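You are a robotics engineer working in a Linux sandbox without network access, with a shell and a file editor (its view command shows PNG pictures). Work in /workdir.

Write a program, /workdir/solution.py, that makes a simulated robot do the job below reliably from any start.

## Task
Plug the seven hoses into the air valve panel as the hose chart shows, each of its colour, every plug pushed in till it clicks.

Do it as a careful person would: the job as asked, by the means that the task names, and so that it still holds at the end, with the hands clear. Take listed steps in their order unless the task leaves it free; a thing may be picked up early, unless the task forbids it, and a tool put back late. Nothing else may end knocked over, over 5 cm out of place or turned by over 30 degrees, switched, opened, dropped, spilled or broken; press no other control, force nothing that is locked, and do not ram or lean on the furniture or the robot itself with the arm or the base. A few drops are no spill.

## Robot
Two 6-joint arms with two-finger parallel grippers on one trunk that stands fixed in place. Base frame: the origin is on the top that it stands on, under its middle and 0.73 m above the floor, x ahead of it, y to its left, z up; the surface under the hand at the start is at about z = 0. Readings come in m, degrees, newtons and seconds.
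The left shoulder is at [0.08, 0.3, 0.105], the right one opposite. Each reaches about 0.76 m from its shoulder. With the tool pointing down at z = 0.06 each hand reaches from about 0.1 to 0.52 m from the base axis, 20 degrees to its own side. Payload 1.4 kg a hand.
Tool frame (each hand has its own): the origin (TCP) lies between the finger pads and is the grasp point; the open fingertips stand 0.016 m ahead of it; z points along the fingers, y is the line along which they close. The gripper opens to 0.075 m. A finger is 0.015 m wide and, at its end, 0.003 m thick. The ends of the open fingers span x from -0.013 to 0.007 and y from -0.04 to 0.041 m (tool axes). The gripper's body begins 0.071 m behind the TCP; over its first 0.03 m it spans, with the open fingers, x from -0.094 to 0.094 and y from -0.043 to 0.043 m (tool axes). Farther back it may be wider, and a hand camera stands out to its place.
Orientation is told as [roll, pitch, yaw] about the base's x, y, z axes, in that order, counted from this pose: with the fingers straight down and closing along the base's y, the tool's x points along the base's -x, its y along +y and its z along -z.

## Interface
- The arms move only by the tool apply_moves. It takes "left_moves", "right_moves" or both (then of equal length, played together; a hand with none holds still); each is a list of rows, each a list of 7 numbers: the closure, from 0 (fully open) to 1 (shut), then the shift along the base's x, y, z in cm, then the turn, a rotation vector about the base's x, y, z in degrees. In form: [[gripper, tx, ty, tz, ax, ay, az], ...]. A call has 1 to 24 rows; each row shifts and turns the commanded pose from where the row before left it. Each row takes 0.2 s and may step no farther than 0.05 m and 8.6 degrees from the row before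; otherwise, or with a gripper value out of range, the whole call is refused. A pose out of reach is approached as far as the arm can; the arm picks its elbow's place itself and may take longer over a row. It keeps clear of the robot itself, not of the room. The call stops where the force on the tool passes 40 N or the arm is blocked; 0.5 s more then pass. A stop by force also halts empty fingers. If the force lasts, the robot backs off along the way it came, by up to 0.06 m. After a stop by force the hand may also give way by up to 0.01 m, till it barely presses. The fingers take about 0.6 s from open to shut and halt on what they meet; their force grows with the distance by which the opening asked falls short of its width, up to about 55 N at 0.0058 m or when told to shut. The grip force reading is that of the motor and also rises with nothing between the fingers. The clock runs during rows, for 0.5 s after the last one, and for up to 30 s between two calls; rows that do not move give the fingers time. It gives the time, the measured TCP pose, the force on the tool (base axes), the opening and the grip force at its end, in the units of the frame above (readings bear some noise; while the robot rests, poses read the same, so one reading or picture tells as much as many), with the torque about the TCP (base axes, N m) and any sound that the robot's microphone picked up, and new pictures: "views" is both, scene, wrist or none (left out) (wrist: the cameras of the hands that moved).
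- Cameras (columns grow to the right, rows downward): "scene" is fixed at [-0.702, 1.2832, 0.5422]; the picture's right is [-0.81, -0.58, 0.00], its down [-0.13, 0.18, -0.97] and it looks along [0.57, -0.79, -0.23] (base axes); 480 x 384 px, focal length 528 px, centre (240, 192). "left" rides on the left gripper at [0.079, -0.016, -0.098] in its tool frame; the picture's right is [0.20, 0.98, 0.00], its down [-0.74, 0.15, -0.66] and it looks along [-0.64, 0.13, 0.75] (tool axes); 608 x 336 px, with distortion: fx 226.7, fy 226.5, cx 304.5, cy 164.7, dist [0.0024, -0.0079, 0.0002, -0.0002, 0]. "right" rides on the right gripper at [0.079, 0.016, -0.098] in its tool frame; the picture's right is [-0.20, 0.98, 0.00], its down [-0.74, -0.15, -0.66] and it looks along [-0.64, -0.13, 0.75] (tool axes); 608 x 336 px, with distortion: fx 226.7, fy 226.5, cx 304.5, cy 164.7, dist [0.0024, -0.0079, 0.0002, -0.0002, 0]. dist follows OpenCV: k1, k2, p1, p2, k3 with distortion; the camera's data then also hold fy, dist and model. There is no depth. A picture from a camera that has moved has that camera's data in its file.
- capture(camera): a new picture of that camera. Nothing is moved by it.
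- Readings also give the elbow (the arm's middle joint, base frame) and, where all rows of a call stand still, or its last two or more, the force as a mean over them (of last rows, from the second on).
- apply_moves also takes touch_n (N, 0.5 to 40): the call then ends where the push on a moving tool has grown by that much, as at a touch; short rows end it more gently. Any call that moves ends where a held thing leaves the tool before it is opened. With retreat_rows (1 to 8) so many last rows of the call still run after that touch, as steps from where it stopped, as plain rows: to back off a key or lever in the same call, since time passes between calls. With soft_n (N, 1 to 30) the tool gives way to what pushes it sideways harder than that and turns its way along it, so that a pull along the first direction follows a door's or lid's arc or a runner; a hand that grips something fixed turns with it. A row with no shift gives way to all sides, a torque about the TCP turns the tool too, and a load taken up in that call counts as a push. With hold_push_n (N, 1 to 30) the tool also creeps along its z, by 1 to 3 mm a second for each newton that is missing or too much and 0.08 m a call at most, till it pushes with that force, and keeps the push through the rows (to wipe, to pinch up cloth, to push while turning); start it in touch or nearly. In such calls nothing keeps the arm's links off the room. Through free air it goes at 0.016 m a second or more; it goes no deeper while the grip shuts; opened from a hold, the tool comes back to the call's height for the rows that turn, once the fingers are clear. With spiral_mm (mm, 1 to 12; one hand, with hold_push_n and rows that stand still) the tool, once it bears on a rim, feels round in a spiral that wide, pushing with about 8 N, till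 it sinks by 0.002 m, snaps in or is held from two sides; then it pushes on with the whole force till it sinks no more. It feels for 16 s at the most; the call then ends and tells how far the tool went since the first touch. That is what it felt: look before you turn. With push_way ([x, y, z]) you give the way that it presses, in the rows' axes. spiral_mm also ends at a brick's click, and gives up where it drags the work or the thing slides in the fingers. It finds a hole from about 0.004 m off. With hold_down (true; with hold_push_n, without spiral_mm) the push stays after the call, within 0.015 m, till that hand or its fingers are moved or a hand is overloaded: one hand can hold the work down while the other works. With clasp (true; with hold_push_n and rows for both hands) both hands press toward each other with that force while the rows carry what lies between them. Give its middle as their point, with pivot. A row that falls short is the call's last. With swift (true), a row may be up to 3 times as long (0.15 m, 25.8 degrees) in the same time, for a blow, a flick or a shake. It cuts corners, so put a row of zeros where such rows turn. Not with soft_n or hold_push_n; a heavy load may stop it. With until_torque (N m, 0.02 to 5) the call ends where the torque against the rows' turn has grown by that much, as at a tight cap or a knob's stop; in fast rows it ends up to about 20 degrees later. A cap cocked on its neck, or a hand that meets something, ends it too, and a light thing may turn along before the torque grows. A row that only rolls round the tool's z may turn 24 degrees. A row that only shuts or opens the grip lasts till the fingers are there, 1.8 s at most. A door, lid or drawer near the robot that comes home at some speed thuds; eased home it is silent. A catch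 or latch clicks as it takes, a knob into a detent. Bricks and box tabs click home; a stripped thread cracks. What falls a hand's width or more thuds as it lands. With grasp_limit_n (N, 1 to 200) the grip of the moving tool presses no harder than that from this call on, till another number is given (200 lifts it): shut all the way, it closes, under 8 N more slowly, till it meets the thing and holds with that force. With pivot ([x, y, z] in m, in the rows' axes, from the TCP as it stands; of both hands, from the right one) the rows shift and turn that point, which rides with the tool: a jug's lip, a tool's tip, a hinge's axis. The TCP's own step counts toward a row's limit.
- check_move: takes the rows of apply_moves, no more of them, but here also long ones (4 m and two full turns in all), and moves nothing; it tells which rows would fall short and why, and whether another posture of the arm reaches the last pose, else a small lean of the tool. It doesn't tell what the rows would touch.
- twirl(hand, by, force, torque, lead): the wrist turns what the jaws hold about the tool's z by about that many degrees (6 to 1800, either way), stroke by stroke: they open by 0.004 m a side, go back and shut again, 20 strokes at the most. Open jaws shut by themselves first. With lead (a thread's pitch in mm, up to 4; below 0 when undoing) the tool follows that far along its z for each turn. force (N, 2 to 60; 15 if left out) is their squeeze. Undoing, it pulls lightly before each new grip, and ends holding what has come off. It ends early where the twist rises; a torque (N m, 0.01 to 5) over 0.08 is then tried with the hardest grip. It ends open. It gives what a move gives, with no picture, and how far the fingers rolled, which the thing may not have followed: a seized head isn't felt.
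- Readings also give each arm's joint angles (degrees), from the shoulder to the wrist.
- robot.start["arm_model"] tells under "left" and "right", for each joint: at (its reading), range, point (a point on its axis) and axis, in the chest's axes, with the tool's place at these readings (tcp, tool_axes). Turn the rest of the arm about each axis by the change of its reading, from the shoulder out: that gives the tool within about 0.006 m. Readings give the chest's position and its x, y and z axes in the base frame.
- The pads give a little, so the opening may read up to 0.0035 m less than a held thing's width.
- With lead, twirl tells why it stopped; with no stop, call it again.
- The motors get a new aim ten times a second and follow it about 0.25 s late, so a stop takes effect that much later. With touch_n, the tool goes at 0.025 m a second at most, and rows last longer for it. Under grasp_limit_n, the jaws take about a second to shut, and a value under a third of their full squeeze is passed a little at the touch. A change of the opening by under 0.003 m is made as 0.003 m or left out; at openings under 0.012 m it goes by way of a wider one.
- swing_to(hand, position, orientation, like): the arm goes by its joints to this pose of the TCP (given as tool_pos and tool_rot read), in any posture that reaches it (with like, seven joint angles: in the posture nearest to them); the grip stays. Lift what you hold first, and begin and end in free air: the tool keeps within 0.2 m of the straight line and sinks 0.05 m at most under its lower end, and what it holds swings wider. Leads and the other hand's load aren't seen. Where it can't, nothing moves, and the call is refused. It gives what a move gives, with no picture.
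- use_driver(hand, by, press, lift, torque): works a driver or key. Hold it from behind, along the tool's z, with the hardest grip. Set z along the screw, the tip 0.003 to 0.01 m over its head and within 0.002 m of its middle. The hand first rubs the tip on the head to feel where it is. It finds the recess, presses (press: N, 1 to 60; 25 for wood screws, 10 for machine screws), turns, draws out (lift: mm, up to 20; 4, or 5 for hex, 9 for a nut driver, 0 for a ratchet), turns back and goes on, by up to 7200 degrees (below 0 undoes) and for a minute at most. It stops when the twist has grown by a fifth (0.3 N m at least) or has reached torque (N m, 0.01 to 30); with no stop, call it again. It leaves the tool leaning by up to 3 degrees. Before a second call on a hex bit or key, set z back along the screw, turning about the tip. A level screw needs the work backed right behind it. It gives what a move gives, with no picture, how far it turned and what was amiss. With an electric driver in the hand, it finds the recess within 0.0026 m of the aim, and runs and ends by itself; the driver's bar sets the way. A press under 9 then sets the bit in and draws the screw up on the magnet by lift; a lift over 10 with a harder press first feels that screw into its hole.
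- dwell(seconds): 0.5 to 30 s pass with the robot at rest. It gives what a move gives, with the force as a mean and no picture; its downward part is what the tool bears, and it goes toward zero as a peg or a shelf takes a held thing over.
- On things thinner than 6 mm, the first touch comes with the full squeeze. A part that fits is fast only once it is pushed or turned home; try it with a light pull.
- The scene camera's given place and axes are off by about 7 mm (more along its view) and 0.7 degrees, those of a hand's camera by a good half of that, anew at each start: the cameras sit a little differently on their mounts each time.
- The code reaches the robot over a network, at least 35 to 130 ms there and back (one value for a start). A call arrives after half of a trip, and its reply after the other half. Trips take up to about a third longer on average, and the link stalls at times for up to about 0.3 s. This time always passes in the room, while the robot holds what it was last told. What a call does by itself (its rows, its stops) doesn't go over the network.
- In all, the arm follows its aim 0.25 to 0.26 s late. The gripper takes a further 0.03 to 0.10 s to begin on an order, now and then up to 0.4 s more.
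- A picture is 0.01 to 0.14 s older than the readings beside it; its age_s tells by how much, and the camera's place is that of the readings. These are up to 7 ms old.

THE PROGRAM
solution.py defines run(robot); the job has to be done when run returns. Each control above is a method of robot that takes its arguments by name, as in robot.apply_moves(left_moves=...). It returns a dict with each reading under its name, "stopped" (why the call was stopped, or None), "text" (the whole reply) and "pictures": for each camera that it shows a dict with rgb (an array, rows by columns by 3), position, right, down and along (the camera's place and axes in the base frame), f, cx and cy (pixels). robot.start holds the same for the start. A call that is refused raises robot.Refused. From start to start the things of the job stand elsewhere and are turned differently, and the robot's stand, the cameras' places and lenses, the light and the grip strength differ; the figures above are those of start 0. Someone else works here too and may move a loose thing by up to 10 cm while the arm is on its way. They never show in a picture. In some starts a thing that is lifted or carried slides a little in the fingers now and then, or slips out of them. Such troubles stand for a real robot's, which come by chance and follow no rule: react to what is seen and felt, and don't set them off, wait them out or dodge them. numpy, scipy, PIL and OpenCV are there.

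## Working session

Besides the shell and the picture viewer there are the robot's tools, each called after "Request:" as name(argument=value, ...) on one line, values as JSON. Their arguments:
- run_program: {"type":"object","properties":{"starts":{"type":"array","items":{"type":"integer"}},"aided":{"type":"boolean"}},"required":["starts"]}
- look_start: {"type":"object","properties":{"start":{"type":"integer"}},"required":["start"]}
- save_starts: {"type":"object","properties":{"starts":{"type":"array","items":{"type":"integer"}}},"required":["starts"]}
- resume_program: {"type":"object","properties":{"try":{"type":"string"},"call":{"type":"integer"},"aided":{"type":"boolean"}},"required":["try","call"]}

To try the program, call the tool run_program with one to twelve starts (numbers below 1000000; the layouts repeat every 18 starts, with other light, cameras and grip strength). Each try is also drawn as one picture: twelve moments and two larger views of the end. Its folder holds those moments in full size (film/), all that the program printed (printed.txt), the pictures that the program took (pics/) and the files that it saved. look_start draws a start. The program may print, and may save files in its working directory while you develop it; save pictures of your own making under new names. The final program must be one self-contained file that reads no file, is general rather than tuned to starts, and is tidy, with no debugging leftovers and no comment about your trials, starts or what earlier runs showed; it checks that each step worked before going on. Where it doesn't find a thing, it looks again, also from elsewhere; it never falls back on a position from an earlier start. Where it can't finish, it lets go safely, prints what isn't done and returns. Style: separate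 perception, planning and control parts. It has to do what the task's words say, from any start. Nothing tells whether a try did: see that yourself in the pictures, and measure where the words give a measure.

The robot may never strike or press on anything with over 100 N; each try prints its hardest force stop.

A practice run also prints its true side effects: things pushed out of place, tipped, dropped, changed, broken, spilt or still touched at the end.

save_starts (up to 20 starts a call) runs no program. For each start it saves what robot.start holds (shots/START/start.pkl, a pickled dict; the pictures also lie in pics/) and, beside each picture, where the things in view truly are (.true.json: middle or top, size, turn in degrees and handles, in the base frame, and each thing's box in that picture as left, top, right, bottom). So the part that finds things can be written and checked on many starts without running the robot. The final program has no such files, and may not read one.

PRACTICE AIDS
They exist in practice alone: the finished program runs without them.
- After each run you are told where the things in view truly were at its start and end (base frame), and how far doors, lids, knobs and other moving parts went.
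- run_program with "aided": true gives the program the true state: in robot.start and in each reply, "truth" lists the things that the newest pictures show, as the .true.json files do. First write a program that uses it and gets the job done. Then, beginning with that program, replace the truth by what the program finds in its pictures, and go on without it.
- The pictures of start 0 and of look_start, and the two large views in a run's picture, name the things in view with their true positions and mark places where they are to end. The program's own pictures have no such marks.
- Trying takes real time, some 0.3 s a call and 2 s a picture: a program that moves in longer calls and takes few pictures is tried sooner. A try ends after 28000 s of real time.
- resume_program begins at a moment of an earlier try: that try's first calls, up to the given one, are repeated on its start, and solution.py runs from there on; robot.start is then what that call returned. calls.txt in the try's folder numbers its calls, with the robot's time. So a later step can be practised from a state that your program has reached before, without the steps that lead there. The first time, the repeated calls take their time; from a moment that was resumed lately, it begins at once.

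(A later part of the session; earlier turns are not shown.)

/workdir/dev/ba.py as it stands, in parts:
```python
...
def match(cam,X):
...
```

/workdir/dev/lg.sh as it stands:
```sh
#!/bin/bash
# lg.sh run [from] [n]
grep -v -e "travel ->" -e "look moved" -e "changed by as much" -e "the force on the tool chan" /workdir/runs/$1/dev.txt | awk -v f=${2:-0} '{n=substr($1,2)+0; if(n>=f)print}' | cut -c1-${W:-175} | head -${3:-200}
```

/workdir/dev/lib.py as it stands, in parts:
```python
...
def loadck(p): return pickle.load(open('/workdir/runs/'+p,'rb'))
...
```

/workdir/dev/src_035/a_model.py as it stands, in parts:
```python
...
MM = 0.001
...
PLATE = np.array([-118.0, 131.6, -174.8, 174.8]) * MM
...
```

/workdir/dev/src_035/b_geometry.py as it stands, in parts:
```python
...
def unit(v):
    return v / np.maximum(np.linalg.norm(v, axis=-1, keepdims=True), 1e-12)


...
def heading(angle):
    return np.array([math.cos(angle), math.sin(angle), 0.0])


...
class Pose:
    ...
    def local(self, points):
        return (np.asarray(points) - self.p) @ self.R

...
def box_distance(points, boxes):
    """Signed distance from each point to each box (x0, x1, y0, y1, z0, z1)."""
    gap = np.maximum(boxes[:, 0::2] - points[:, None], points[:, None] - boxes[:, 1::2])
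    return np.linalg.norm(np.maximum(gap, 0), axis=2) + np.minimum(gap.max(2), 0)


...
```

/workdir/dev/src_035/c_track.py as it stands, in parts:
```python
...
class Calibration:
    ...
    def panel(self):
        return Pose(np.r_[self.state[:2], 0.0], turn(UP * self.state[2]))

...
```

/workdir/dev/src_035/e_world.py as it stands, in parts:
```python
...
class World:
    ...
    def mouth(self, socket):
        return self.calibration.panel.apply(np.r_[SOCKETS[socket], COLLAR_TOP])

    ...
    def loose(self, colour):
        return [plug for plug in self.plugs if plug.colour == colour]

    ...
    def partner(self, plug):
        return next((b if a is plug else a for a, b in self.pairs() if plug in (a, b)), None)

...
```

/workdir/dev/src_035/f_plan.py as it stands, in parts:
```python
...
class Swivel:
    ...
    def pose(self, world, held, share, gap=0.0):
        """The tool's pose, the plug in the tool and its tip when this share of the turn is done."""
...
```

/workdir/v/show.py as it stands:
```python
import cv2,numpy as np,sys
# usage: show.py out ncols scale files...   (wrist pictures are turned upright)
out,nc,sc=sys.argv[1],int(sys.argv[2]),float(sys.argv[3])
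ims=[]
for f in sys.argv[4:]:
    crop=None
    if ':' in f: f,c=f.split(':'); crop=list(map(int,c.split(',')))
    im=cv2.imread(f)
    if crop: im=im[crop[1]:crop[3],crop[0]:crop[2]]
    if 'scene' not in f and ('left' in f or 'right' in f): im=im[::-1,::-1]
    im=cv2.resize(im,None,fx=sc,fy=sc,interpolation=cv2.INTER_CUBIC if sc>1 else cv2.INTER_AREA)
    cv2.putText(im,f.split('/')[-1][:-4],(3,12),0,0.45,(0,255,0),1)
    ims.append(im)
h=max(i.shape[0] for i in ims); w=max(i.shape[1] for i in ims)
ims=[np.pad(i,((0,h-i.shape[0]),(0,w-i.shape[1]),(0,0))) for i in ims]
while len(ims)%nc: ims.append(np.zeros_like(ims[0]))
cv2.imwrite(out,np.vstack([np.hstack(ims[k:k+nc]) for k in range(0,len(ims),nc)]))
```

```bash
cd /workdir; cat > dev/st4.py <<'EOF'
exec(open('/workdir/dev/lib.py').read())
import re
def vec(s): return np.array(s.split(),float)
rows=[]
for run in sys.argv[1:]:
    txt=open(f'/workdir/runs/{run}/dev.txt').read(); B=re.split(r'(?m)^(?=\[\d+\] plug_in ====)',txt)[1:]
    for blk,nxt in zip(B,B[1:]):
        ins=re.findall(r'insert (\d+) \[[^]]*\] h (\S+) lean \S+ land \[([^]]*)\]',blk); tk=re.search(r'take (l|r)\w+ (\w+) \[([^]]*)\] ax\[([^]]*)\].*phi (\S+).*tool \[[^]]*\] h (\S+)',blk)
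        sc=re.search(r'scan -> \w+ \[([^]]*)\] ax\[([^]]*)\]',nxt)
        if not(ins and tk and sc and 'insert -> True' in blk): continue
        n0=int(re.match(r'\[(\d+)',blk)[1]); job=loadck(f'{run}/ck_{n0}.pkl'); w=job.world
        p=vec(tk[3])*MM; L=w.loose(tk[2])
        if not L: continue
        me=min(L,key=lambda q:np.linalg.norm(q.pose.p-p)); o=w.partner(me)
        if o is None or np.linalg.norm(me.pose.p-p)>0.01: continue
        h0=math.radians(float(tk[6])); sign=np.sign((o.pose.p-me.pose.p)@heading(h0+math.pi/2))
        s,h,land=int(ins[-1][0]),math.radians(float(ins[-1][1])),vec(ins[-1][2])*MM
        nat=sign*heading(h+math.pi/2); m=w.mouth(s); f=vec(sc[1])*MM; ax=unit(vec(sc[2]))
        ang=lambda v:math.degrees(math.atan2(v[1],v[0])); wr=lambda a:(a+180)%360-180
        edge=box_distance(w.calibration.panel.local([f]),np.r_[PLATE,-1,1][None])[0,0]
        res='TROUBLE' in nxt
        rows.append((tk[2],wr(ang(nat)-ang(land-m)),'%s %4d %s s%-2d phi%4s nat-land %4.0f | found-land %4.0f dist %3.0f z %2.0f tilt %3.0f ax-radial %4.0f edge %3.0f %s'%(run[-2:],n0,tk[2][0],s,tk[5],wr(ang(nat)-ang(land-m)),wr(ang(f-m)-ang(land-m)),1000*np.linalg.norm((f-m)[:2]),f[2]*1000,math.degrees(math.asin(-ax[2])),wr(ang(ax)-ang(f-m)),edge*1000,'FAIL' if res else 'ok')))
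for r in sorted(rows): print(r[2])
EOF
python3 dev/st4.py $(cd runs; ls -d 035_* 033_* 034_*)
```

```text
38 1135 b s3  phi 170 nat-land -106 | found-land  -14 dist  64 z 22 tilt  49 ax-radial   66 edge  10 ok
22 1662 b s6  phi 170 nat-land  -74 | found-land -126 dist 115 z 16 tilt  31 ax-radial   17 edge  11 FAIL
19  582 b s6  phi 170 nat-land  -58 | found-land  -16 dist  45 z 24 tilt  58 ax-radial   93 edge  -1 FAIL
23  906 b s3  phi 170 nat-land  -44 | found-land  -28 dist  59 z 25 tilt  70 ax-radial  -96 edge  20 ok
31  630 b s2  phi   0 nat-land  -19 | found-land   30 dist  87 z 33 tilt  70 ax-radial   25 edge -14 FAIL
23  453 b s2  phi   0 nat-land  -19 | found-land   -9 dist  53 z 24 tilt  57 ax-radial  -94 edge   7 FAIL
22 1147 b s1  phi 160 nat-land  -13 | found-land  -82 dist  94 z  7 tilt  -1 ax-radial -148 edge  39 FAIL
19  388 b s2  phi 170 nat-land   -0 | found-land   -7 dist  52 z 26 tilt  86 ax-radial  177 edge   6 FAIL
27  749 b s2  phi 170 nat-land   12 | found-land  -13 dist  69 z 34 tilt  73 ax-radial  -48 edge   1 FAIL
36  567 b s2  phi   0 nat-land   19 | found-land  -20 dist  96 z 26 tilt  74 ax-radial    2 edge   5 FAIL
46  769 b s2  phi   0 nat-land   29 | found-land  -11 dist  71 z 26 tilt  82 ax-radial  -67 edge   4 ok
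33 1094 b s6  phi 170 nat-land   31 | found-land   52 dist  72 z 26 tilt  87 ax-radial  -15 edge  17 ok
31  734 b s4  phi   0 nat-land   41 | found-land  -15 dist  77 z 23 tilt  57 ax-radial  -59 edge  35 FAIL
23  827 b s4  phi   0 nat-land   43 | found-land  -10 dist  68 z 26 tilt  56 ax-radial  -62 edge  24 ok
21 1479 b s4  phi 170 nat-land   44 | found-land  -19 dist  41 z 22 tilt  52 ax-radial  -76 edge   0 FAIL
52  742 b s4  phi   0 nat-land   44 | found-land    8 dist  63 z 26 tilt  77 ax-radial   94 edge  11 FAIL
29 1216 b s2  phi 170 nat-land   48 | found-land   84 dist  68 z 26 tilt  86 ax-radial -174 edge  17 FAIL
22  432 b s2  phi 160 nat-land   57 | found-land   21 dist  81 z 20 tilt  43 ax-radial  -52 edge  44 FAIL
21  814 b s2  phi 170 nat-land   63 | found-land  136 dist  85 z 22 tilt  28 ax-radial  -57 edge -59 FAIL
27  897 b s1  phi 170 nat-land   76 | found-land   -8 dist  43 z 18 tilt  38 ax-radial  -81 edge   4 FAIL
36  683 b s1  phi 170 nat-land   76 | found-land   88 dist  46 z 35 tilt  83 ax-radial -142 edge  -2 FAIL
29 1676 b s4  phi 170 nat-land   86 | found-land   43 dist  51 z 25 tilt  64 ax-radial -102 edge   5 FAIL
33  673 b s2  phi   0 nat-land   95 | found-land   37 dist  83 z 23 tilt  31 ax-radial  -44 edge -24 FAIL
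46  848 b s4  phi   0 nat-land  118 | found-land  -34 dist  55 z 17 tilt  30 ax-radial   48 edge  15 ok
31 1100 b s6  phi   0 nat-land  132 | found-land   30 dist  50 z 17 tilt  34 ax-radial  -74 edge   8 FAIL
46  918 b s6  phi   0 nat-land  135 | found-land   67 dist  53 z 25 tilt  62 ax-radial -108 edge   3 ok
19  477 b s1  phi 170 nat-land  137 | found-land   -4 dist  54 z 21 tilt  45 ax-radial  -58 edge   5 FAIL
36  813 b s6  phi 170 nat-land  138 | found-land   70 dist  53 z 25 tilt  65 ax-radial  -80 edge   0 ok
52  664 b s2  phi   0 nat-land  148 | found-land   18 dist  85 z 16 tilt  27 ax-radial  -52 edge   4 ok
29 1790 b s6  phi   0 nat-land  151 | found-land   22 dist  46 z 14 tilt  25 ax-radial  -56 edge   6 ok
27   10 r s3  phi 170 nat-land -166 | found-land  -28 dist 128 z 16 tilt  31 ax-radial   53 edge   1 ok
46   14 r s3  phi   0 nat-land -163 | found-land  -29 dist 210 z  7 tilt   1 ax-radial  -10 edge  23 ok
38  316 r s13 phi   0 nat-land -153 | found-land  -14 dist  64 z  9 tilt  16 ax-radial   48 edge  12 ok
33  392 r s13 phi   0 nat-land -138 | found-land   -8 dist  86 z  9 tilt  14 ax-radial   43 edge  36 FAIL
19   12 r s13 phi 170 nat-land -137 | found-land  -34 dist  55 z 11 tilt  19 ax-radial   68 edge   2 FAIL
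19  136 r s13 phi  10 nat-land -137 | found-land   -3 dist  87 z 10 tilt  15 ax-radial   42 edge  36 ok
22   12 r s5  phi 170 nat-land -134 | found-land  -58 dist  65 z 21 tilt  47 ax-radial   91 edge  -7 ok
31   12 r s13 phi   0 nat-land -120 | found-land  -10 dist 132 z 10 tilt  17 ax-radial   34 edge  81 ok
23   32 r s13 phi   0 nat-land -107 | found-land   -8 dist 111 z 11 tilt  18 ax-radial   43 edge  61 ok
23   19 r s13 phi   0 nat-land -106 | found-land  -29 dist 199 z  8 tilt   9 ax-radial  -23 edge 144 ok
38   12 r s5  phi 170 nat-land -103 | found-land   10 dist  46 z 10 tilt  15 ax-radial   62 edge   6 FAIL
31  359 r s13 phi   0 nat-land  -97 | found-land  -29 dist 196 z  8 tilt   8 ax-radial  -27 edge 140 ok
36  296 r s13 phi 170 nat-land  -95 | found-land  -47 dist 149 z  4 tilt  14 ax-radial  -39 edge  89 FAIL
33   21 r s13 phi 170 nat-land  -93 | found-land   11 dist  63 z 10 tilt  15 ax-radial   59 edge   7 ok
19   12 r s5  phi 170 nat-land  -77 | found-land  -59 dist 150 z 10 tilt  17 ax-radial  -39 edge  23 ok
29  123 r s13 phi 150 nat-land  -76 | found-land  -54 dist 136 z  9 tilt  12 ax-radial  -43 edge  80 FAIL
36   10 r s1  phi 170 nat-land    1 | found-land    9 dist 171 z 11 tilt  18 ax-radial   35 edge  71 ok
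29   12 r s2  phi 170 nat-land   12 | found-land  -41 dist 184 z 19 tilt  39 ax-radial    9 edge   9 ok
21   35 r s13 phi 170 nat-land   76 | found-land   -6 dist  74 z 11 tilt  18 ax-radial  -51 edge  24 ok
22  122 r s13 phi   0 nat-land  162 | found-land  -25 dist  69 z  8 tilt   7 ax-radial   32 edge  19 FAIL
33  568 y s7  phi 170 nat-land -137 | found-land   79 dist  62 z  7 tilt   2 ax-radial  -56 edge   7 FAIL
19  311 y s7  phi 170 nat-land -135 | found-land   34 dist 100 z  7 tilt   2 ax-radial  -27 edge  16 ok
23  336 y s7  phi 170 nat-land -131 | found-land  135 dist 269 z  8 tilt -10 ax-radial    6 edge 221 FAIL
31  437 y s5  phi   0 nat-land -123 | found-land  -39 dist 236 z 10 tilt  -1 ax-radial  -14 edge 177 FAIL
19  227 y s5  phi 170 nat-land -122 | found-land  -28 dist 242 z  7 tilt   0 ax-radial   -9 edge 195 ok
36  481 y s7  phi   0 nat-land -101 | found-land  -20 dist 203 z 27 tilt  27 ax-radial   10 edge   4 ok
21  625 y s7  phi 170 nat-land  -90 | found-land  -26 dist 183 z  8 tilt   5 ax-radial  -44 edge 140 FAIL
46  698 y s7  phi   0 nat-land  -59 | found-land  -13 dist 192 z  8 tilt  -1 ax-radial  -37 edge 148 ok
29 1029 y s5  phi 170 nat-land  -50 | found-land  -55 dist 130 z 10 tilt  16 ax-radial   52 edge  15 ok
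36  398 y s5  phi 170 nat-land   -3 | found-land  -10 dist 126 z  8 tilt   2 ax-radial   55 edge  13 ok
22  232 y s5  phi  10 nat-land   41 | found-land   -9 dist 199 z  7 tilt   0 ax-radial   34 edge 158 ok
33  487 y s5  phi   0 nat-land   53 | found-land   -3 dist 235 z  7 tilt   1 ax-radial   23 edge 191 ok
21  416 y s5  phi 170 nat-land   59 | found-land   -5 dist 173 z  7 tilt  -1 ax-radial   40 edge 130 FAIL
46  625 y s5  phi   0 nat-land   59 | found-land    8 dist 187 z  8 tilt   1 ax-radial   31 edge  75 ok
27  348 y s5  phi 170 nat-land   71 | found-land   13 dist 177 z  7 tilt   0 ax-radial   37 edge 133 FAIL
22  329 y s7  phi 170 nat-land   75 | found-land   23 dist 213 z  7 tilt  -1 ax-radial   26 edge 131 ok
52  458 y s5  phi   0 nat-land   87 | found-land   20 dist 219 z 10 tilt   1 ax-radial   25 edge 168 ok
29 1123 y s7  phi 170 nat-land  135 | found-land   31 dist 235 z  8 tilt  -7 ax-radial   31 edge 188 ok
27  530 y s7  phi  10 nat-land  137 | found-land   36 dist 243 z  7 tilt   3 ax-radial    4 edge 131 FAIL
52  531 y s7  phi   0 nat-land  152 | found-land   43 dist  73 z  9 tilt  -2 ax-radial  -44 edge   9 FAIL
31  538 y s7  phi 160 nat-land  167 | found-land   33 dist 152 z  7 tilt  -1 ax-radial   98 edge 109 ok
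```

```bash
cd /workdir; W=170 dev/lg.sh 035_start19 421 42 | grep -v -e plug_share -e find_plugs; ls runs/035_start19 | grep -E "^p0(42|43|44|45|46)" | tr '\n' ' '; cat v/p.sh
```

```text
[421]  insert -> True (77.5s)
[421] plug_in ==== (Hose(colour='blue', sockets=(2, 9)), None, 0) sim 716 real 2044 pics 90
[425]  scan -> blue [243.  51.  26.] ax[  0.6  -0.5 -10. ] sc 0.94| truth d[-2.  0. -0.] tilt 5 (est 5) views 2 sure 1 (20.1s)
[425]  take left blue [243.  51.  26.] ax[  0.6  -0.5 -10. ] sc 0.94 | p[-0.4  0.  15.4] phi 100 along -5.0 | tool [240.  52.  41.] h -171 lean 14 o 30
[428]   find_again -> False blue [243.  51.  26.] ax[  0.6  -0.5 -10. ] sc 0.94 drop 0.0 err [ 14.5   0.1 -45.3] | truth d[ -6. -47.  -3.] tilt 34 (est 5) (1.7s)
[428]   TROUBLE take the blue plug is no longer where it was
[430] plug_in ==== (Hose(colour='blue', sockets=(2, 9)), None, 1) sim 740 real 2091 pics 93
[439]  scan -> blue [239.  -1.  20.] ax[ 1.9 -7.1 -6.8] sc 0.57| truth d[-0.  2.  0.] tilt 46 (est 47) views 4 sure 1 (33.8s)
[439]  take left blue [239.  -1.  20.] ax[ 1.9 -7.1 -6.8] sc 0.57 | p[-7.9  0.  17.6] phi 140 along -11.0 | tool [232.   6.  37.] h -102 lean 27 o 30
[442]   find_again -> True blue [240.   0.  20.] ax[ 1.9 -7.1 -6.8] sc 0.57 drop 0.0 err [ 18.3   4.3 -34.8] | truth d[-2.  1.  0.] tilt 46 (est 47) 
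[444]   find_again -> True blue [242.   1.  19.] ax[ 2.7 -6.  -7.5] sc 0.57 drop 0.0 err [ 0.8 -1.  -3.7] | truth d[-4.  0.  2.] tilt 46 (est 41) 
[446]  take -> p[-6.4 -0.  21.9] phi 130 along -13.1 w 12.2 (24.4s)
[446]  stand_up [-105.   60.] sense 1 slope 55 end 90
[449]   measure_held -> p[-5.1  0.  20.4] phi 130 along -11.1 w 12.2 | truth d[ 1.  0. -1.] tilt 44 (est 36) 
[455]   measure_held -> p[ 0.8  0.4 24. ] phi 89 along -13.5 w 11.8 | truth d[-2.  1.  0.] tilt 2 (est 2) 
[455]  insert 9 [346.  20.  76.] h -119 lean 1 land None
[457]   measure_held -> p[ 1.   0.4 24.2] phi 88 along -13.7 w 11.8 | truth d[-2.  1.  1.] tilt 1 (est 2) 
[457]   brush [-1.   0.1  0. ]
[460]     dip after 2 nudges from [ 3.3 -6.6  6.4] to [ 2.3 -5.7 -1.5] tilt [-3.3  1.9] F [-3.5  1.8  3.2]
[461]     see_pressed -> flex [-0.5 -1.1  0.5] rot [-0.  -0.  -0.3] F [-3.5  1.8  3.2] (1.6s)
[461]     measure_held -> p[ 1.5  0.3 23.2] phi 89 along -12.7 w 11.8 | truth d[-2. -1. -0.] tilt 2 (est 4) 
[461]    gauge -> True (14.7s)
[466]    dip after 2 nudges from [ 6.  -1.7  5.8] to [ 4.7 -1.3 -0.3] tilt [-1.3  2.7] F [-2.5  2.1  4.3]
[467]    see_pressed -> flex [-1.1 -0.8  0.3] rot [-0.1  0.1  0. ] F [-2.5  2.1  4.3] 
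[467]    measure_held -> p[ 1.3  0.4 23.1] phi 89 along -12.7 w 11.8 | truth d[-3. -0. -0.] tilt 2 (est 3) 
[467]   gauge -> True (13.4s)
[472]   dip after 2 nudges from [ 0.4 -0.7  3.7] to [ 0.5  1.1 -2.1] tilt [-0.7  3.1] F [-1.4  2.1  0.9]
[473]   dip after 0 nudges from [ 0.5  1.1 -2.1] to [ 1.1  0.6 -3.8] tilt [-0.7  3.2] F [-0.3 -0.5  4.7]
p0423_left.jpg p0425_left.jpg p0428_left.jpg p0432_left.jpg p0434_left.jpg p0437_left.jpg p0439_left.jpg p0442_left.jpg p0444_left.jpg p0449_left.jpg p0455_left.jpg p0457_left.jpg p0461_left.jpg p0467_left.jpg #!/bin/bash
# p.sh run ncols scale crop calls... 
r=$(ls -d /workdir/runs/$1* | head -1); nc=$2; sc=$3; crop=$4; shift 4; f=""
for n in "$@"; do p=$(ls $r/p*.jpg | awk -v n=$n -F/ 'substr($NF,2,4)+0>=n{print;exit}'); if [ "$crop" = "-" ]; then f="$f $p"; else f="$f $p:$crop"; fi; done
python3 /workdir/v/show.py /workdir/v/a.png $nc $sc $f
```

```bash
cd /workdir; v/p.sh 035_start19 3 0.85 - 423 425 428 432 434 437 439 442 444
```

```text
(no output)
```

View /workdir/v/a.png

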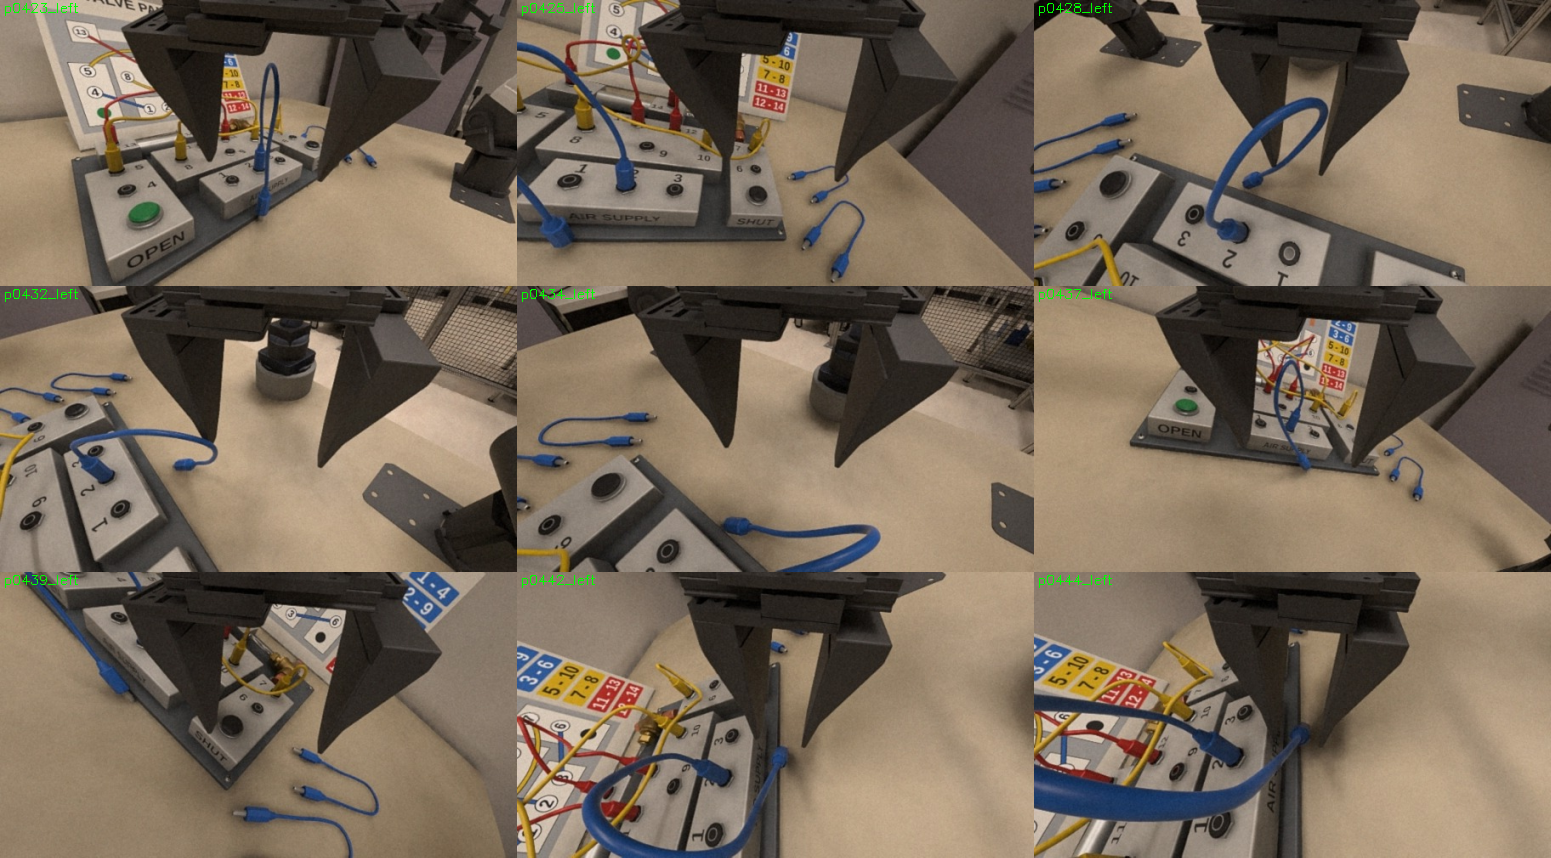

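```bash
cd /workdir; cat > dev/st5.py <<'EOF'
exec(open('/workdir/dev/lib.py').read())
import re
def vec(s): return np.array(s.split(),float)
rows=[]
for run in sys.argv[1:]:
    txt=open(f'/workdir/runs/{run}/dev.txt').read(); B=re.split(r'(?m)^(?=\[\d+\] plug_in ====)',txt)[1:]
    panel=None
    for blk in B:
        tk=re.search(r'take (l|r)\w+ (\w+) \[([^]]*)\] ax\[([^]]*)\].*phi (\S+).*tool \[[^]]*\] h (\S+) lean (\S+) o (\d+)',blk)
        if not tk or 'scan ->' not in blk: continue
        n0=int(re.match(r'\[(\d+)',blk)[1])
        if panel is None: panel=loadck(f'{run}/ck_{n0}.pkl').calibration.panel
        f=vec(tk[3])*MM; ax=unit(vec(tk[4])); edge=box_distance(panel.local([f]),np.r_[PLATE,-1,1][None])[0,0]
        t=re.search(r'TROUBLE (\w+) (.*)',blk); res='ok'
        if t:
            pre=blk[:t.start()]; st=re.findall(r'(?m)^\[\d+\]  (take [lr]|take ->|stand_up|insert \d)',pre)[-1].split()[0]
            res=st[:2]+':'+next((b for a,b in (('close on','close'),('sit well','sit'),('keeps','keeps'),('longer','gone'),('held up','held'),('did not turn','noturn'),('has moved','moved'),('get down','down'),('slipped','slip'),('upright','noplan'),('reach','reach'),('go into','noins')) if a in t[2]),t[2]))
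        cl=heading(math.radians(float(tk[6]))+math.pi/2)
        rows.append(dict(run=run[-2:],n=n0,c=tk[2][0],z=f[2]*1000,tilt=math.degrees(math.asin(-ax[2])),edge=edge*1000,phi=int(tk[5]),lean=int(tk[7]),o=int(tk[8]),res=res))
pickle.dump(rows,open('/tmp/rows.pkl','wb'))
import collections
def cls(r):
    post='hang' if r['tilt']>50 else 'slant' if r['tilt']>22 else 'flat'
    where='onplate' if r['edge']<-3 else 'edge' if r['edge']<17 else 'near' if r['edge']<40 else 'free'
    return post,where
T=collections.defaultdict(list)
for r in rows: T[cls(r)].append(r)
for k in sorted(T):
    R=T[k]; print(k,len(R),'ok',sum(r['res']=='ok' for r in R))
    for lo,hi in ((0,15),(15,30),(30,90)):
        S=[r for r in R if lo<=r['lean']<hi]
        if S: print('     lean',lo,dict(collections.Counter(r['res'] for r in S).most_common()))
EOF
python3 dev/st5.py $(cd runs; ls -d 035_*)
```

```text
  File "/workdir/dev/st5.py", line 17
    res=st[:2]+':'+next((b for a,b in (('close on','close'),('sit well','sit'),('keeps','keeps'),('longer','gone'),('held up','held'),('did not turn','noturn'),('has moved','moved'),('get down','down'),('slipped','slip'),('upright','noplan'),('reach','reach'),('go into','noins')) if a in t[2]),t[2]))
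                                                                                                                                                                                                                                                                                                            ^
SyntaxError: unmatched ')'
```

```bash
cd /workdir; sed -i 's/if a in t\[2\]),t\[2\]))/if a in t[2]),t[2])/' dev/st5.py; python3 dev/st5.py $(cd runs; ls -d 035_*)
```

```text
('flat', 'edge') 55 ok 10
     lean 0 {'ok': 3, 'ta:keeps': 1, 'st:slip': 1}
     lean 15 {'st:sit': 5, 'ok': 5, 'ta:close': 5, 'in:held': 1, 'st:noturn': 1, 'ta:gone': 1, 'in:reach': 1, 'in:noins': 1, 'ta:noplan': 1, 'ta:held': 1}
     lean 30 {'ta:close': 6, 'ta:keeps': 4, 'st:sit': 4, 'ta:moved': 3, 'ta:down': 3, 'ok': 2, 'st:noturn': 1, 'st:held': 1, 'ta:held': 1, 'in:noplan': 1, 'in:noins': 1, 'ta:noplan': 1}
('flat', 'free') 72 ok 33
     lean 0 {'ok': 27, 'st:sit': 4, 'in:noins': 3, 'ta:close': 2, 'ta:held': 1, 'st:noturn': 1, 'ta:gone': 1, 'ta:noplan': 1, 'ta:keeps': 1}
     lean 15 {'ok': 5, 'ta:close': 4, 'ta:keeps': 3, 'st:held': 2, 'st:slip': 2, 'in:noplan': 1, 'st:noturn': 1}
     lean 30 {'ta:close': 6, 'ta:keeps': 4, 'st:held': 2, 'ok': 1}
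('flat', 'near') 37 ok 10
     lean 0 {'in:reach': 2, 'st:held': 1, 'in:held': 1, 'st:noturn': 1, 'st:slip': 1}
     lean 15 {'ok': 10, 'st:sit': 6, 'st:held': 5, 'ta:close': 2, 'ta:gone': 2, 'in:reach': 1}
     lean 30 {'ta:close': 2, 'st:held': 1, 'st:sit': 1, 'ta:gone': 1}
('flat', 'onplate') 2 ok 1
     lean 15 {'ta:close': 1, 'ok': 1}
('hang', 'edge') 14 ok 1
     lean 0 {'ta:gone': 1, 'ta:close': 1, 'in:sit': 1, 'in:held': 1, 'ta:moved': 1, 'ta:keeps': 1, 'in:noins': 1}
     lean 15 {'ta:close': 2, 'in:held': 1, 'st:sit': 1, 'st:noplan': 1, 'ok': 1, 'ta:down': 1}
('hang', 'near') 4 ok 3
     lean 0 {'ok': 1, 'in:noins': 1}
     lean 15 {'ok': 2}
('hang', 'onplate') 2 ok 1
     lean 0 {'ta:close': 1, 'ok': 1}
('slant', 'edge') 21 ok 6
     lean 0 {'ok': 2}
     lean 15 {'ok': 2, 'ta:close': 2, 'st:noturn': 1, 'st:noplan': 1, 'st:held': 1, 'in:noins': 1, 'in:held': 1, 'ta:keeps': 1}
     lean 30 {'ta:keeps': 2, 'ta:close': 2, 'ok': 2, 'st:sit': 1, 'in:noins': 1, 'in:held': 1}
('slant', 'free') 4 ok 0
     lean 0 {'st:noturn': 1, 'st:noplan': 1, 'ta:close': 1}
     lean 30 {'in:slip': 1}
('slant', 'near') 3 ok 1
     lean 0 {'in:sit': 1, 'ok': 1}
     lean 15 {'ta:close': 1}
('slant', 'onplate') 12 ok 1
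     lean 0 {'ta:moved': 3, 'ta:gone': 1, 'st:slip': 1, 'st:noturn': 1}
     lean 15 {'ta:keeps': 2, 'ok': 1, 'ta:down': 1, 'ta:noplan': 1}
     lean 30 {'ta:close': 1}
```

```bash
cd /workdir; wc -l src/*.py; cat src/a_model.py src/b_geometry.py
```

```text
    92 src/a_model.py
   248 src/b_geometry.py
   335 src/c_track.py
   415 src/d_plug.py
   246 src/e_world.py
   462 src/f_plan.py
   158 src/g_arm.py
   334 src/h_hand.py
   312 src/i_job.py
  2602 total
"""Plugs the seven air hoses into the valve panel as the hose chart shows.

Parts: the known shapes, geometry, perception, planning, control and the job.
Lengths are in metres, joint angles in degrees, other angles in radians.
"""
import collections
import contextlib
import copy
import functools
import itertools
import math
from dataclasses import dataclass

import cv2
import numpy as np
from scipy.ndimage import map_coordinates
from scipy.spatial import cKDTree
from scipy.spatial.transform import Rotation

# ======================================================================================
# Known shapes
# ======================================================================================

MM = 0.001
UP = np.array([0.0, 0.0, 1.0])
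SIDES = ("left", "right")

COLOURS = ("red", "yellow", "blue")
HOSE_LENGTHS = {"red": 0.26, "yellow": 0.32, "blue": 0.22}
Hose = collections.namedtuple("Hose", "colour sockets")
# The hose chart, from the back of the panel to its front, so that finished hoses are least in the way.
CHART = (Hose("red", (12, 14)), Hose("red", (11, 13)), Hose("yellow", (5, 10)), Hose("yellow", (7, 8)),
         Hose("blue", (2, 9)), Hose("blue", (1, 4)), Hose("blue", (3, 6)))
PLUG_SPACING = 0.045
# How much less than its length a hose spans when its free plug trails over the table, and the
# hand's height at which that plug hangs under it.
TRAIL_SLACK, HANGING_HEIGHT = 0.095, 0.21

# The panel in its own frame: x towards the chart, y to the left, z up from the table.
PLATE_TOP, BLOCK_TOP, COLLAR_MID, COLLAR_TOP = 0.0074, 0.0338, 0.0385, 0.0397
COLLAR_RING, COLLAR_ROUND = 0.00662, 0.00107
SOCKETS = {n: np.array(xy) * MM for n, xy in {
    1: (-82, 42), 2: (-82, 0), 3: (-82, -42), 4: (-35, 135), 5: (10, 135), 6: (-35, -135),
    7: (10, -135), 8: (-2, 66), 9: (-20, 0), 10: (-2, -66), 11: (24, 22), 12: (24, -22),
    13: (95, 125), 14: (95, -5)}.items()}
# The sockets from which a hose reaches well out over the table.
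OUTER_SOCKETS = (1, 2, 3, 4, 5, 6, 7, 13)
BUTTONS = np.array([(-79, 132), (-79, -132)]) * MM
PLATE = np.array([-118.0, 131.6, -174.8, 174.8]) * MM
BLOCKS = np.array([(-104.9, 27.8, 100.2, 162.2), (-104.9, 27.8, -162.2, -100.2),
                   (-42.9, 45.8, -89.6, 89.6), (-104.9, -52.3, -67.6, 67.6),
                   (71.7, 117.4, 95.3, 144.5), (71.7, 117.4, -24.5, 24.5)]) * MM
# Cylinder, piston rod and brass valve as boxes (x0, x1, y0, y1, z0, z1).
FITTINGS = np.array([(81, 108, 24, 96, 0, 33), (91, 98, -78, -24, 0, 24),
                     (80, 109, -130, -72, 0, 36), (44, 140, -130, -105, 0, 34)]) * MM
# Outer walls of the blocks that can stand a plug upright: two ends and the inward direction.
WALLS = np.array([(-104.9, -60, -104.9, 60, 0), (-104.9, 108, -104.9, 154, 0), (-104.9, -154, -104.9, -108, 0),
                  (-97, 162.2, 20, 162.2, -90), (-97, -162.2, 20, -162.2, 90),
                  (80, 144.5, 109, 144.5, -90)]) * [MM, MM, MM, MM, math.pi / 180]

# The chart's stand, measured from the green dot on it: the dot's height, the foot's distance
# in front of it, the left and right ends, the top, and how far the face leans back.
DOT_HEIGHT, CHART_FOOT, CHART_LEFT, CHART_RIGHT, CHART_TOP, CHART_LEAN = 0.054, 0.032, 0.05, 0.372, 0.27, 0.52

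# The plug along its axis, from the middle of the eight-sided body towards the stem.
BODY_HALF, BODY_FLAT, STEM_END, STEM_RADIUS = 0.012, 0.0065, 0.026, 0.003
BODY_RINGS = ((0.006, BODY_HALF), (BODY_FLAT, 0.0115), (BODY_FLAT, -0.0115), (0.006, -BODY_HALF))
CONE_END, CONE_RADII, HOSE_RADIUS, RIM_RADIUS, STEM_BEVEL = -0.020, (0.005, 0.0033), 0.002, 0.0054, 0.0015
CONE_RINGS = ((CONE_RADII[0], -BODY_HALF), (CONE_RADII[1], CONE_END))
STEM_RINGS = ((STEM_RADIUS, BODY_HALF), (STEM_RADIUS, STEM_END))
OCTAGON = np.array([(math.cos(a), math.sin(a), 0.0) for a in np.radians(np.arange(22.5, 360, 45))]) / 0.9239

# Outline of the two fingers as the left camera sees them (tool frame, fingers shut).
# The right gripper is the mirror image.
FINGER_OUTLINES = (
    np.array([(-46.9, -1.2, -42.3), (-11.2, -0.1, 13.7), (6.8, 0.3, 16.2), (7.0, -2.6, 14.2),
              (7.2, -7.2, -12.1), (9.1, -23.7, -55.3), (9.2, -23.7, -63.0),
              (-10.4, -23.3, -63.4)]) * MM,
    np.array([(-44.6, 0.6, -37.3), (-5.5, 0.3, 14.7), (7.2, 0.3, 14.8), (7.2, 3.0, 14.5),
              (7.2, 7.8, -11.9), (7.9, 22.7, -49.5), (8.2, 22.5, -71.7)]) * MM)
FULL_OPENING, PICK_OPENING, NARROW_OPENING, FINGERTIP = 0.075, 0.03, 0.021, 0.0155
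# Where the pads hold a plug (tool frame), and the places on its axis for a hold by its end or middle.
PAD, END_HOLD, MIDDLE_HOLD = np.array([0.0005, 0.0, 0.0105]), -0.011, -0.005
# The angles in the tool at which a plug can be pushed into a socket.
UPRIGHT = np.radians((50, 102))
# A finger in steps from its tip (x0, thickness, z0, z1), and the rest of the left hand as boxes.
FINGER_STEPS = np.array([(-8, 4, 9, 15.5), (-16, 6, -1, 9), (-25, 8, -13, -1), (-35, 14, -27, -13),
                         (-47, 20, -42, -27), (-60, 24, -66, -42)]) * MM
HAND_BOXES = np.array([(-94, 10, -45, 45, -170, -66), (62, 95, -34, 2, -118, -84),
                       (10, 62, -22, -2, -130, -105)]) * MM
# The robot's own posts on the table: x, y, radius and height.
POSTS = np.array([(0.0, 0.0, 0.055, 0.6), (0.06, 0.3, 0.05, 0.4), (0.06, -0.3, 0.05, 0.4)])


# ======================================================================================
# Geometry
# ======================================================================================

def unit(v):
    return v / np.maximum(np.linalg.norm(v, axis=-1, keepdims=True), 1e-12)


def turn(rotvec):
    return cv2.Rodrigues(np.asarray(rotvec, float))[0]


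def turn_between(R_from, R_to):
    return Rotation.from_matrix(R_to @ R_from.T).as_rotvec()


def heading(angle):
    return np.array([math.cos(angle), math.sin(angle), 0.0])


def skew(v):
    return np.array([[0, -v[2], v[1]], [v[2], 0, -v[0]], [-v[1], v[0], 0]])


@dataclass
class Pose:
    p: np.ndarray
    R: np.ndarray

    def __matmul__(self, other):
        return Pose(self.p + self.R @ other.p, self.R @ other.R)

    def inverse(self):
        return Pose(-self.R.T @ self.p, self.R.T)

    def apply(self, points):
        return np.asarray(points) @ self.R.T + self.p

    def local(self, points):
        return (np.asarray(points) - self.p) @ self.R

    def shifted(self, shift):
        return Pose(self.p + shift, self.R)

    def moved(self, twist):
        return Pose(self.p + twist[:3], turn(twist[3:]) @ self.R)

    def twist_to(self, other):
        return np.r_[other.p - self.p, turn_between(self.R, other.R)]


def box_distance(points, boxes):
    """Signed distance from each point to each box (x0, x1, y0, y1, z0, z1)."""
    gap = np.maximum(boxes[:, 0::2] - points[:, None], points[:, None] - boxes[:, 1::2])
    return np.linalg.norm(np.maximum(gap, 0), axis=2) + np.minimum(gap.max(2), 0)


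def first_hit(boxes, eye, rays):
    """How many ray lengths from the eye each ray first meets one of the boxes."""
    rays = np.where(np.abs(rays) < 1e-9, 1e-9, rays)[:, None]
    near, far = (boxes[:, 0::2] - eye) / rays, (boxes[:, 1::2] - eye) / rays
    enter, leave = np.minimum(near, far).max(2), np.maximum(near, far).min(2)
    return np.where((enter < leave) & (leave > 0), enter, np.inf).min(1)


def grid(*axes):
    return np.stack(np.meshgrid(*axes, indexing="ij"), -1).reshape(-1, len(axes))


def leaning(direction, lean):
    """Tool axes with the body side towards a heading and the fingers leaning that way."""
    return turn(UP * direction) @ turn([0, -lean, 0]) @ np.diag([-1.0, 1.0, -1.0])


def hose_curve(start, start_way, end, end_way, length):
    """Points on a smooth curve of this length that leaves each end in the given direction."""
    t = np.linspace(0, 1, 25)[:, None]
    chord = (1 - t) ** 2 * (1 + 2 * t) * start + t ** 2 * (3 - 2 * t) * end
    bulge = 3 * t * (1 - t) * ((1 - t) * start_way + t * end_way)
    curves = chord + np.linspace(0.01, length, 30)[:, None, None] * bulge
    return curves[np.abs(np.linalg.norm(np.diff(curves, axis=1), axis=2).sum(1) - length).argmin()]


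def panel_boxes(filled=(), shrink=0.0):
    """Everything solid on the plate, with the plugs in the filled sockets, in the panel's frame."""
    blocks = np.c_[BLOCKS, np.zeros(len(BLOCKS)), np.full(len(BLOCKS), BLOCK_TOP)]
    posts = [(x, y, 0.014, BLOCK_TOP + 0.009) for x, y in BUTTONS] + [(*SOCKETS[n], 0.008, 0.07) for n in filled]
    posts = [(x - half, x + half, y - half, y + half, 0, top) for x, y, half, top in posts]
    return np.vstack([blocks, FITTINGS, posts]) + shrink * np.array([1, -1, 1, -1, 0, -1])


class Kinematics:
    """Closed-form model of one arm: base yaw, three pitch joints, wrist yaw and roll."""

    UPPER, FORE, BEND, WRIST, HAND, ASIDE, SHOULDER = 0.264, 0.2522, 0.2402, 0.074, 0.1662, 0.044, 0.02

    def __init__(self, side, model, chest):
        self.sign = 1 if side == "left" else -1
        self.base = np.array(chest) + [model["point"][0][0], model["point"][0][1], model["point"][1][2]]
        self.low, self.high = np.delete(np.array(model["range"]), 2, axis=0).T

    def chain(self, q):
        """The tool's pose, and a point on each joint's axis with that axis."""
        a = np.radians(q)
        out = heading(-self.sign * a[0])
        across = np.array([-out[1], out[0], 0.0])

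        def pitched(angle):
            return math.sin(angle) * out + math.cos(angle) * UP

        shoulder = self.base + self.SHOULDER * out
        elbow = shoulder + self.UPPER * pitched(a[1])
        wrist = elbow + self.FORE * pitched(a[1] + a[2] - self.BEND)
        pitch, yaw, roll = a[1] + a[2] + a[3], self.sign * (a[4] - math.pi / 2), -self.sign * a[5]
        hub = wrist + self.WRIST * pitched(pitch)
        x0 = pitched(pitch + math.pi / 2)
        z = math.cos(yaw) * pitched(pitch) + math.sin(yaw) * across
        y0 = math.cos(yaw) * across - math.sin(yaw) * pitched(pitch)
        x = math.cos(roll) * x0 + math.sin(roll) * y0
        y = math.cos(roll) * y0 - math.sin(roll) * x0
        tool = Pose(hub + self.HAND * z + self.ASIDE * x, np.array([x, y, z]).T)
        axes = np.array([-self.sign * UP, across, across, across, -self.sign * x0, -self.sign * z])
        return tool, np.array([self.base, shoulder, elbow, wrist, hub, hub]), axes

    def forward(self, q):
        return self.chain(q)[0]

    def inverse(self, tool):
        x, z = tool.R[:, 0], tool.R[:, 2]
        hub = tool.p - self.HAND * z - self.ASIDE * x - self.base
        swing = math.atan2(hub[1], hub[0])
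        out = heading(swing)
        across = np.array([-out[1], out[0], 0.0])
        pitch = math.atan2(z @ out, z[2]) % (2 * math.pi)
        yaw = math.asin(max(-1.0, min(1.0, z @ across)))
        r = math.hypot(hub[0], hub[1]) - self.SHOULDER - self.WRIST * math.sin(pitch)
        h = hub[2] - self.WRIST * math.cos(pitch)
        cos_elbow = (r * r + h * h - self.UPPER ** 2 - self.FORE ** 2) / (2 * self.UPPER * self.FORE)
        if abs(cos_elbow) >= 1:
            return None
        bend = math.acos(cos_elbow)
        lift = math.atan2(r, h) - math.atan2(self.FORE * math.sin(bend), self.UPPER + self.FORE * cos_elbow)
        x0 = math.cos(pitch) * out - math.sin(pitch) * UP
        y0 = math.cos(yaw) * across - math.sin(yaw) * (math.sin(pitch) * out + math.cos(pitch) * UP)
        roll = math.atan2(x @ y0, x @ x0)
        elbow = bend + self.BEND
        return np.degrees([-self.sign * swing, lift, elbow, pitch - lift - elbow,
                           self.sign * yaw + math.pi / 2, -self.sign * roll])

    def margin(self, q):
        """Degrees to the nearest joint limit or to the stretched elbow."""
        return float(min((q - self.low).min(), (self.high - q).min(), q[2] - 26))

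    def gravity_torques(self, q):
        tool, at, axes = self.chain(q)
        masses = ((1, 1.3, (at[1] + at[2]) / 2), (2, 1.0, (at[2] + at[3]) / 2),
                  (3, 0.45, (at[3] + at[4]) / 2), (4, 1.0, at[4] + 0.05 * tool.R[:, 2]))
        torques = np.zeros(6)
        for link, mass, centre in masses:
            lever = centre - at[:link + 1]
            torques[:link + 1] += 9.81 * mass * (lever[:, 0] * axes[:link + 1, 1]
                                                 - lever[:, 1] * axes[:link + 1, 0])
        return torques


class View:
    """One picture with the lens and the pose (right, down, along) of its camera."""

    def __init__(self, picture):
        self.rgb = np.ascontiguousarray(picture["rgb"][..., :3])
        self.grey = cv2.GaussianBlur(self.rgb.astype(np.float32).mean(2), (0, 0), 0.5)
        u, _, vt = np.linalg.svd(np.column_stack([picture["right"], picture["down"], picture["along"]]))
        self.pose = Pose(np.array(picture["position"], float), u @ vt)
        self.focal = np.array([picture["f"], picture.get("fy", picture["f"])])
        self.centre = np.array([picture["cx"], picture["cy"]])
        self.dist = np.array(picture.get("dist", np.zeros(5)), float)
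        self.size = np.array(self.grey.shape[::-1])
        self.horizon = np.full(self.grey.shape, np.inf)
        red, green, blue = cv2.GaussianBlur(self.rgb.astype(np.float32), (0, 0), 0.5).transpose(2, 0, 1)
        tints = np.array([red - 1.2 * green, green - 1.2 * blue, blue - np.maximum(red, 0.6 * green)])
        # From 0 to 1, how surely a pixel has each of the hoses' colours.
        self.colours = np.clip(tints / (np.array([red, green, blue]) + 12) / 0.42, 0, 1)

    def at(self, pose):
        other = copy.copy(self)
        other.pose = pose
        return other

    def cut_off(self, horizon):
        """This view with nothing shown beyond the given distance at each pixel."""
        other = copy.copy(self)
        other.horizon = np.minimum(self.horizon, horizon)
        return other

    def behind(self, frame, boxes):
        """This view without what the boxes, given in that frame, hide."""
        width, height = self.size // 2
        rays = self.rays(grid(np.arange(height), np.arange(width))[:, ::-1] * 2 + 0.5) @ frame.R
        distance = first_hit(boxes, frame.local(self.pose.p), rays).reshape(height, width)
        return self.cut_off(np.kron(distance, np.ones((2, 2))) + 0.003)

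    def of(self, colour):
        """This view without what hoses of the other colours hide."""
        others = np.delete(self.colours, COLOURS.index(colour), axis=0).max(0)
        return self.cut_off(np.where(others > 0.6, 0, np.inf))

    def _distortion(self, x, y):
        k1, k2, p1, p2, k3 = self.dist
        r2 = np.minimum(x * x + y * y, 4.0)
        gain = r2 * (k1 + r2 * (k2 + r2 * k3))
        return (x * gain + 2 * p1 * x * y + p2 * (r2 + 2 * x * x),
                y * gain + 2 * p2 * x * y + p1 * (r2 + 2 * y * y))

    def project(self, points):
        local = self.pose.local(points)
        depth = np.maximum(local[..., 2], 1e-3)
        x, y = np.clip(local[..., 0] / depth, -20, 20), np.clip(local[..., 1] / depth, -20, 20)
        dx, dy = self._distortion(x, y)
        return np.stack([x + dx, y + dy], -1) * self.focal + self.centre

    def rays(self, pixels):
        seen = (np.asarray(pixels, float) - self.centre) / self.focal
        x, y = seen[..., 0], seen[..., 1]
        for _ in range(4):
            dx, dy = self._distortion(x, y)
            x, y = seen[..., 0] - dx, seen[..., 1] - dy
        return unit(np.stack([x, y, np.ones_like(x)], -1) @ self.pose.R.T)

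    def on_level(self, pixels, z):
        rays = self.rays(pixels)
        return self.pose.p + rays * ((z - self.pose.p[2]) / np.minimum(rays[..., 2], -1e-3))[..., None]

    def depth(self, points):
        return self.pose.local(points)[..., 2]

    def shows(self, points, border=3):
        """Which points lie in the picture and are not known to be hidden."""
        pixels = self.project(points)
        inside = ((pixels >= border) & (pixels <= self.size - 1 - border)).all(-1)
        index = np.clip(np.rint(pixels), 0, self.size - 1).astype(int)
        near = np.linalg.norm(points - self.pose.p, axis=-1) < self.horizon[index[..., 1], index[..., 0]]
        return inside & near & (self.depth(points) > 0.02)

    def sample(self, image, points):
        pixels = self.project(points)
        return map_coordinates(image, [pixels[..., 1], pixels[..., 0]], order=1, mode="nearest")
```

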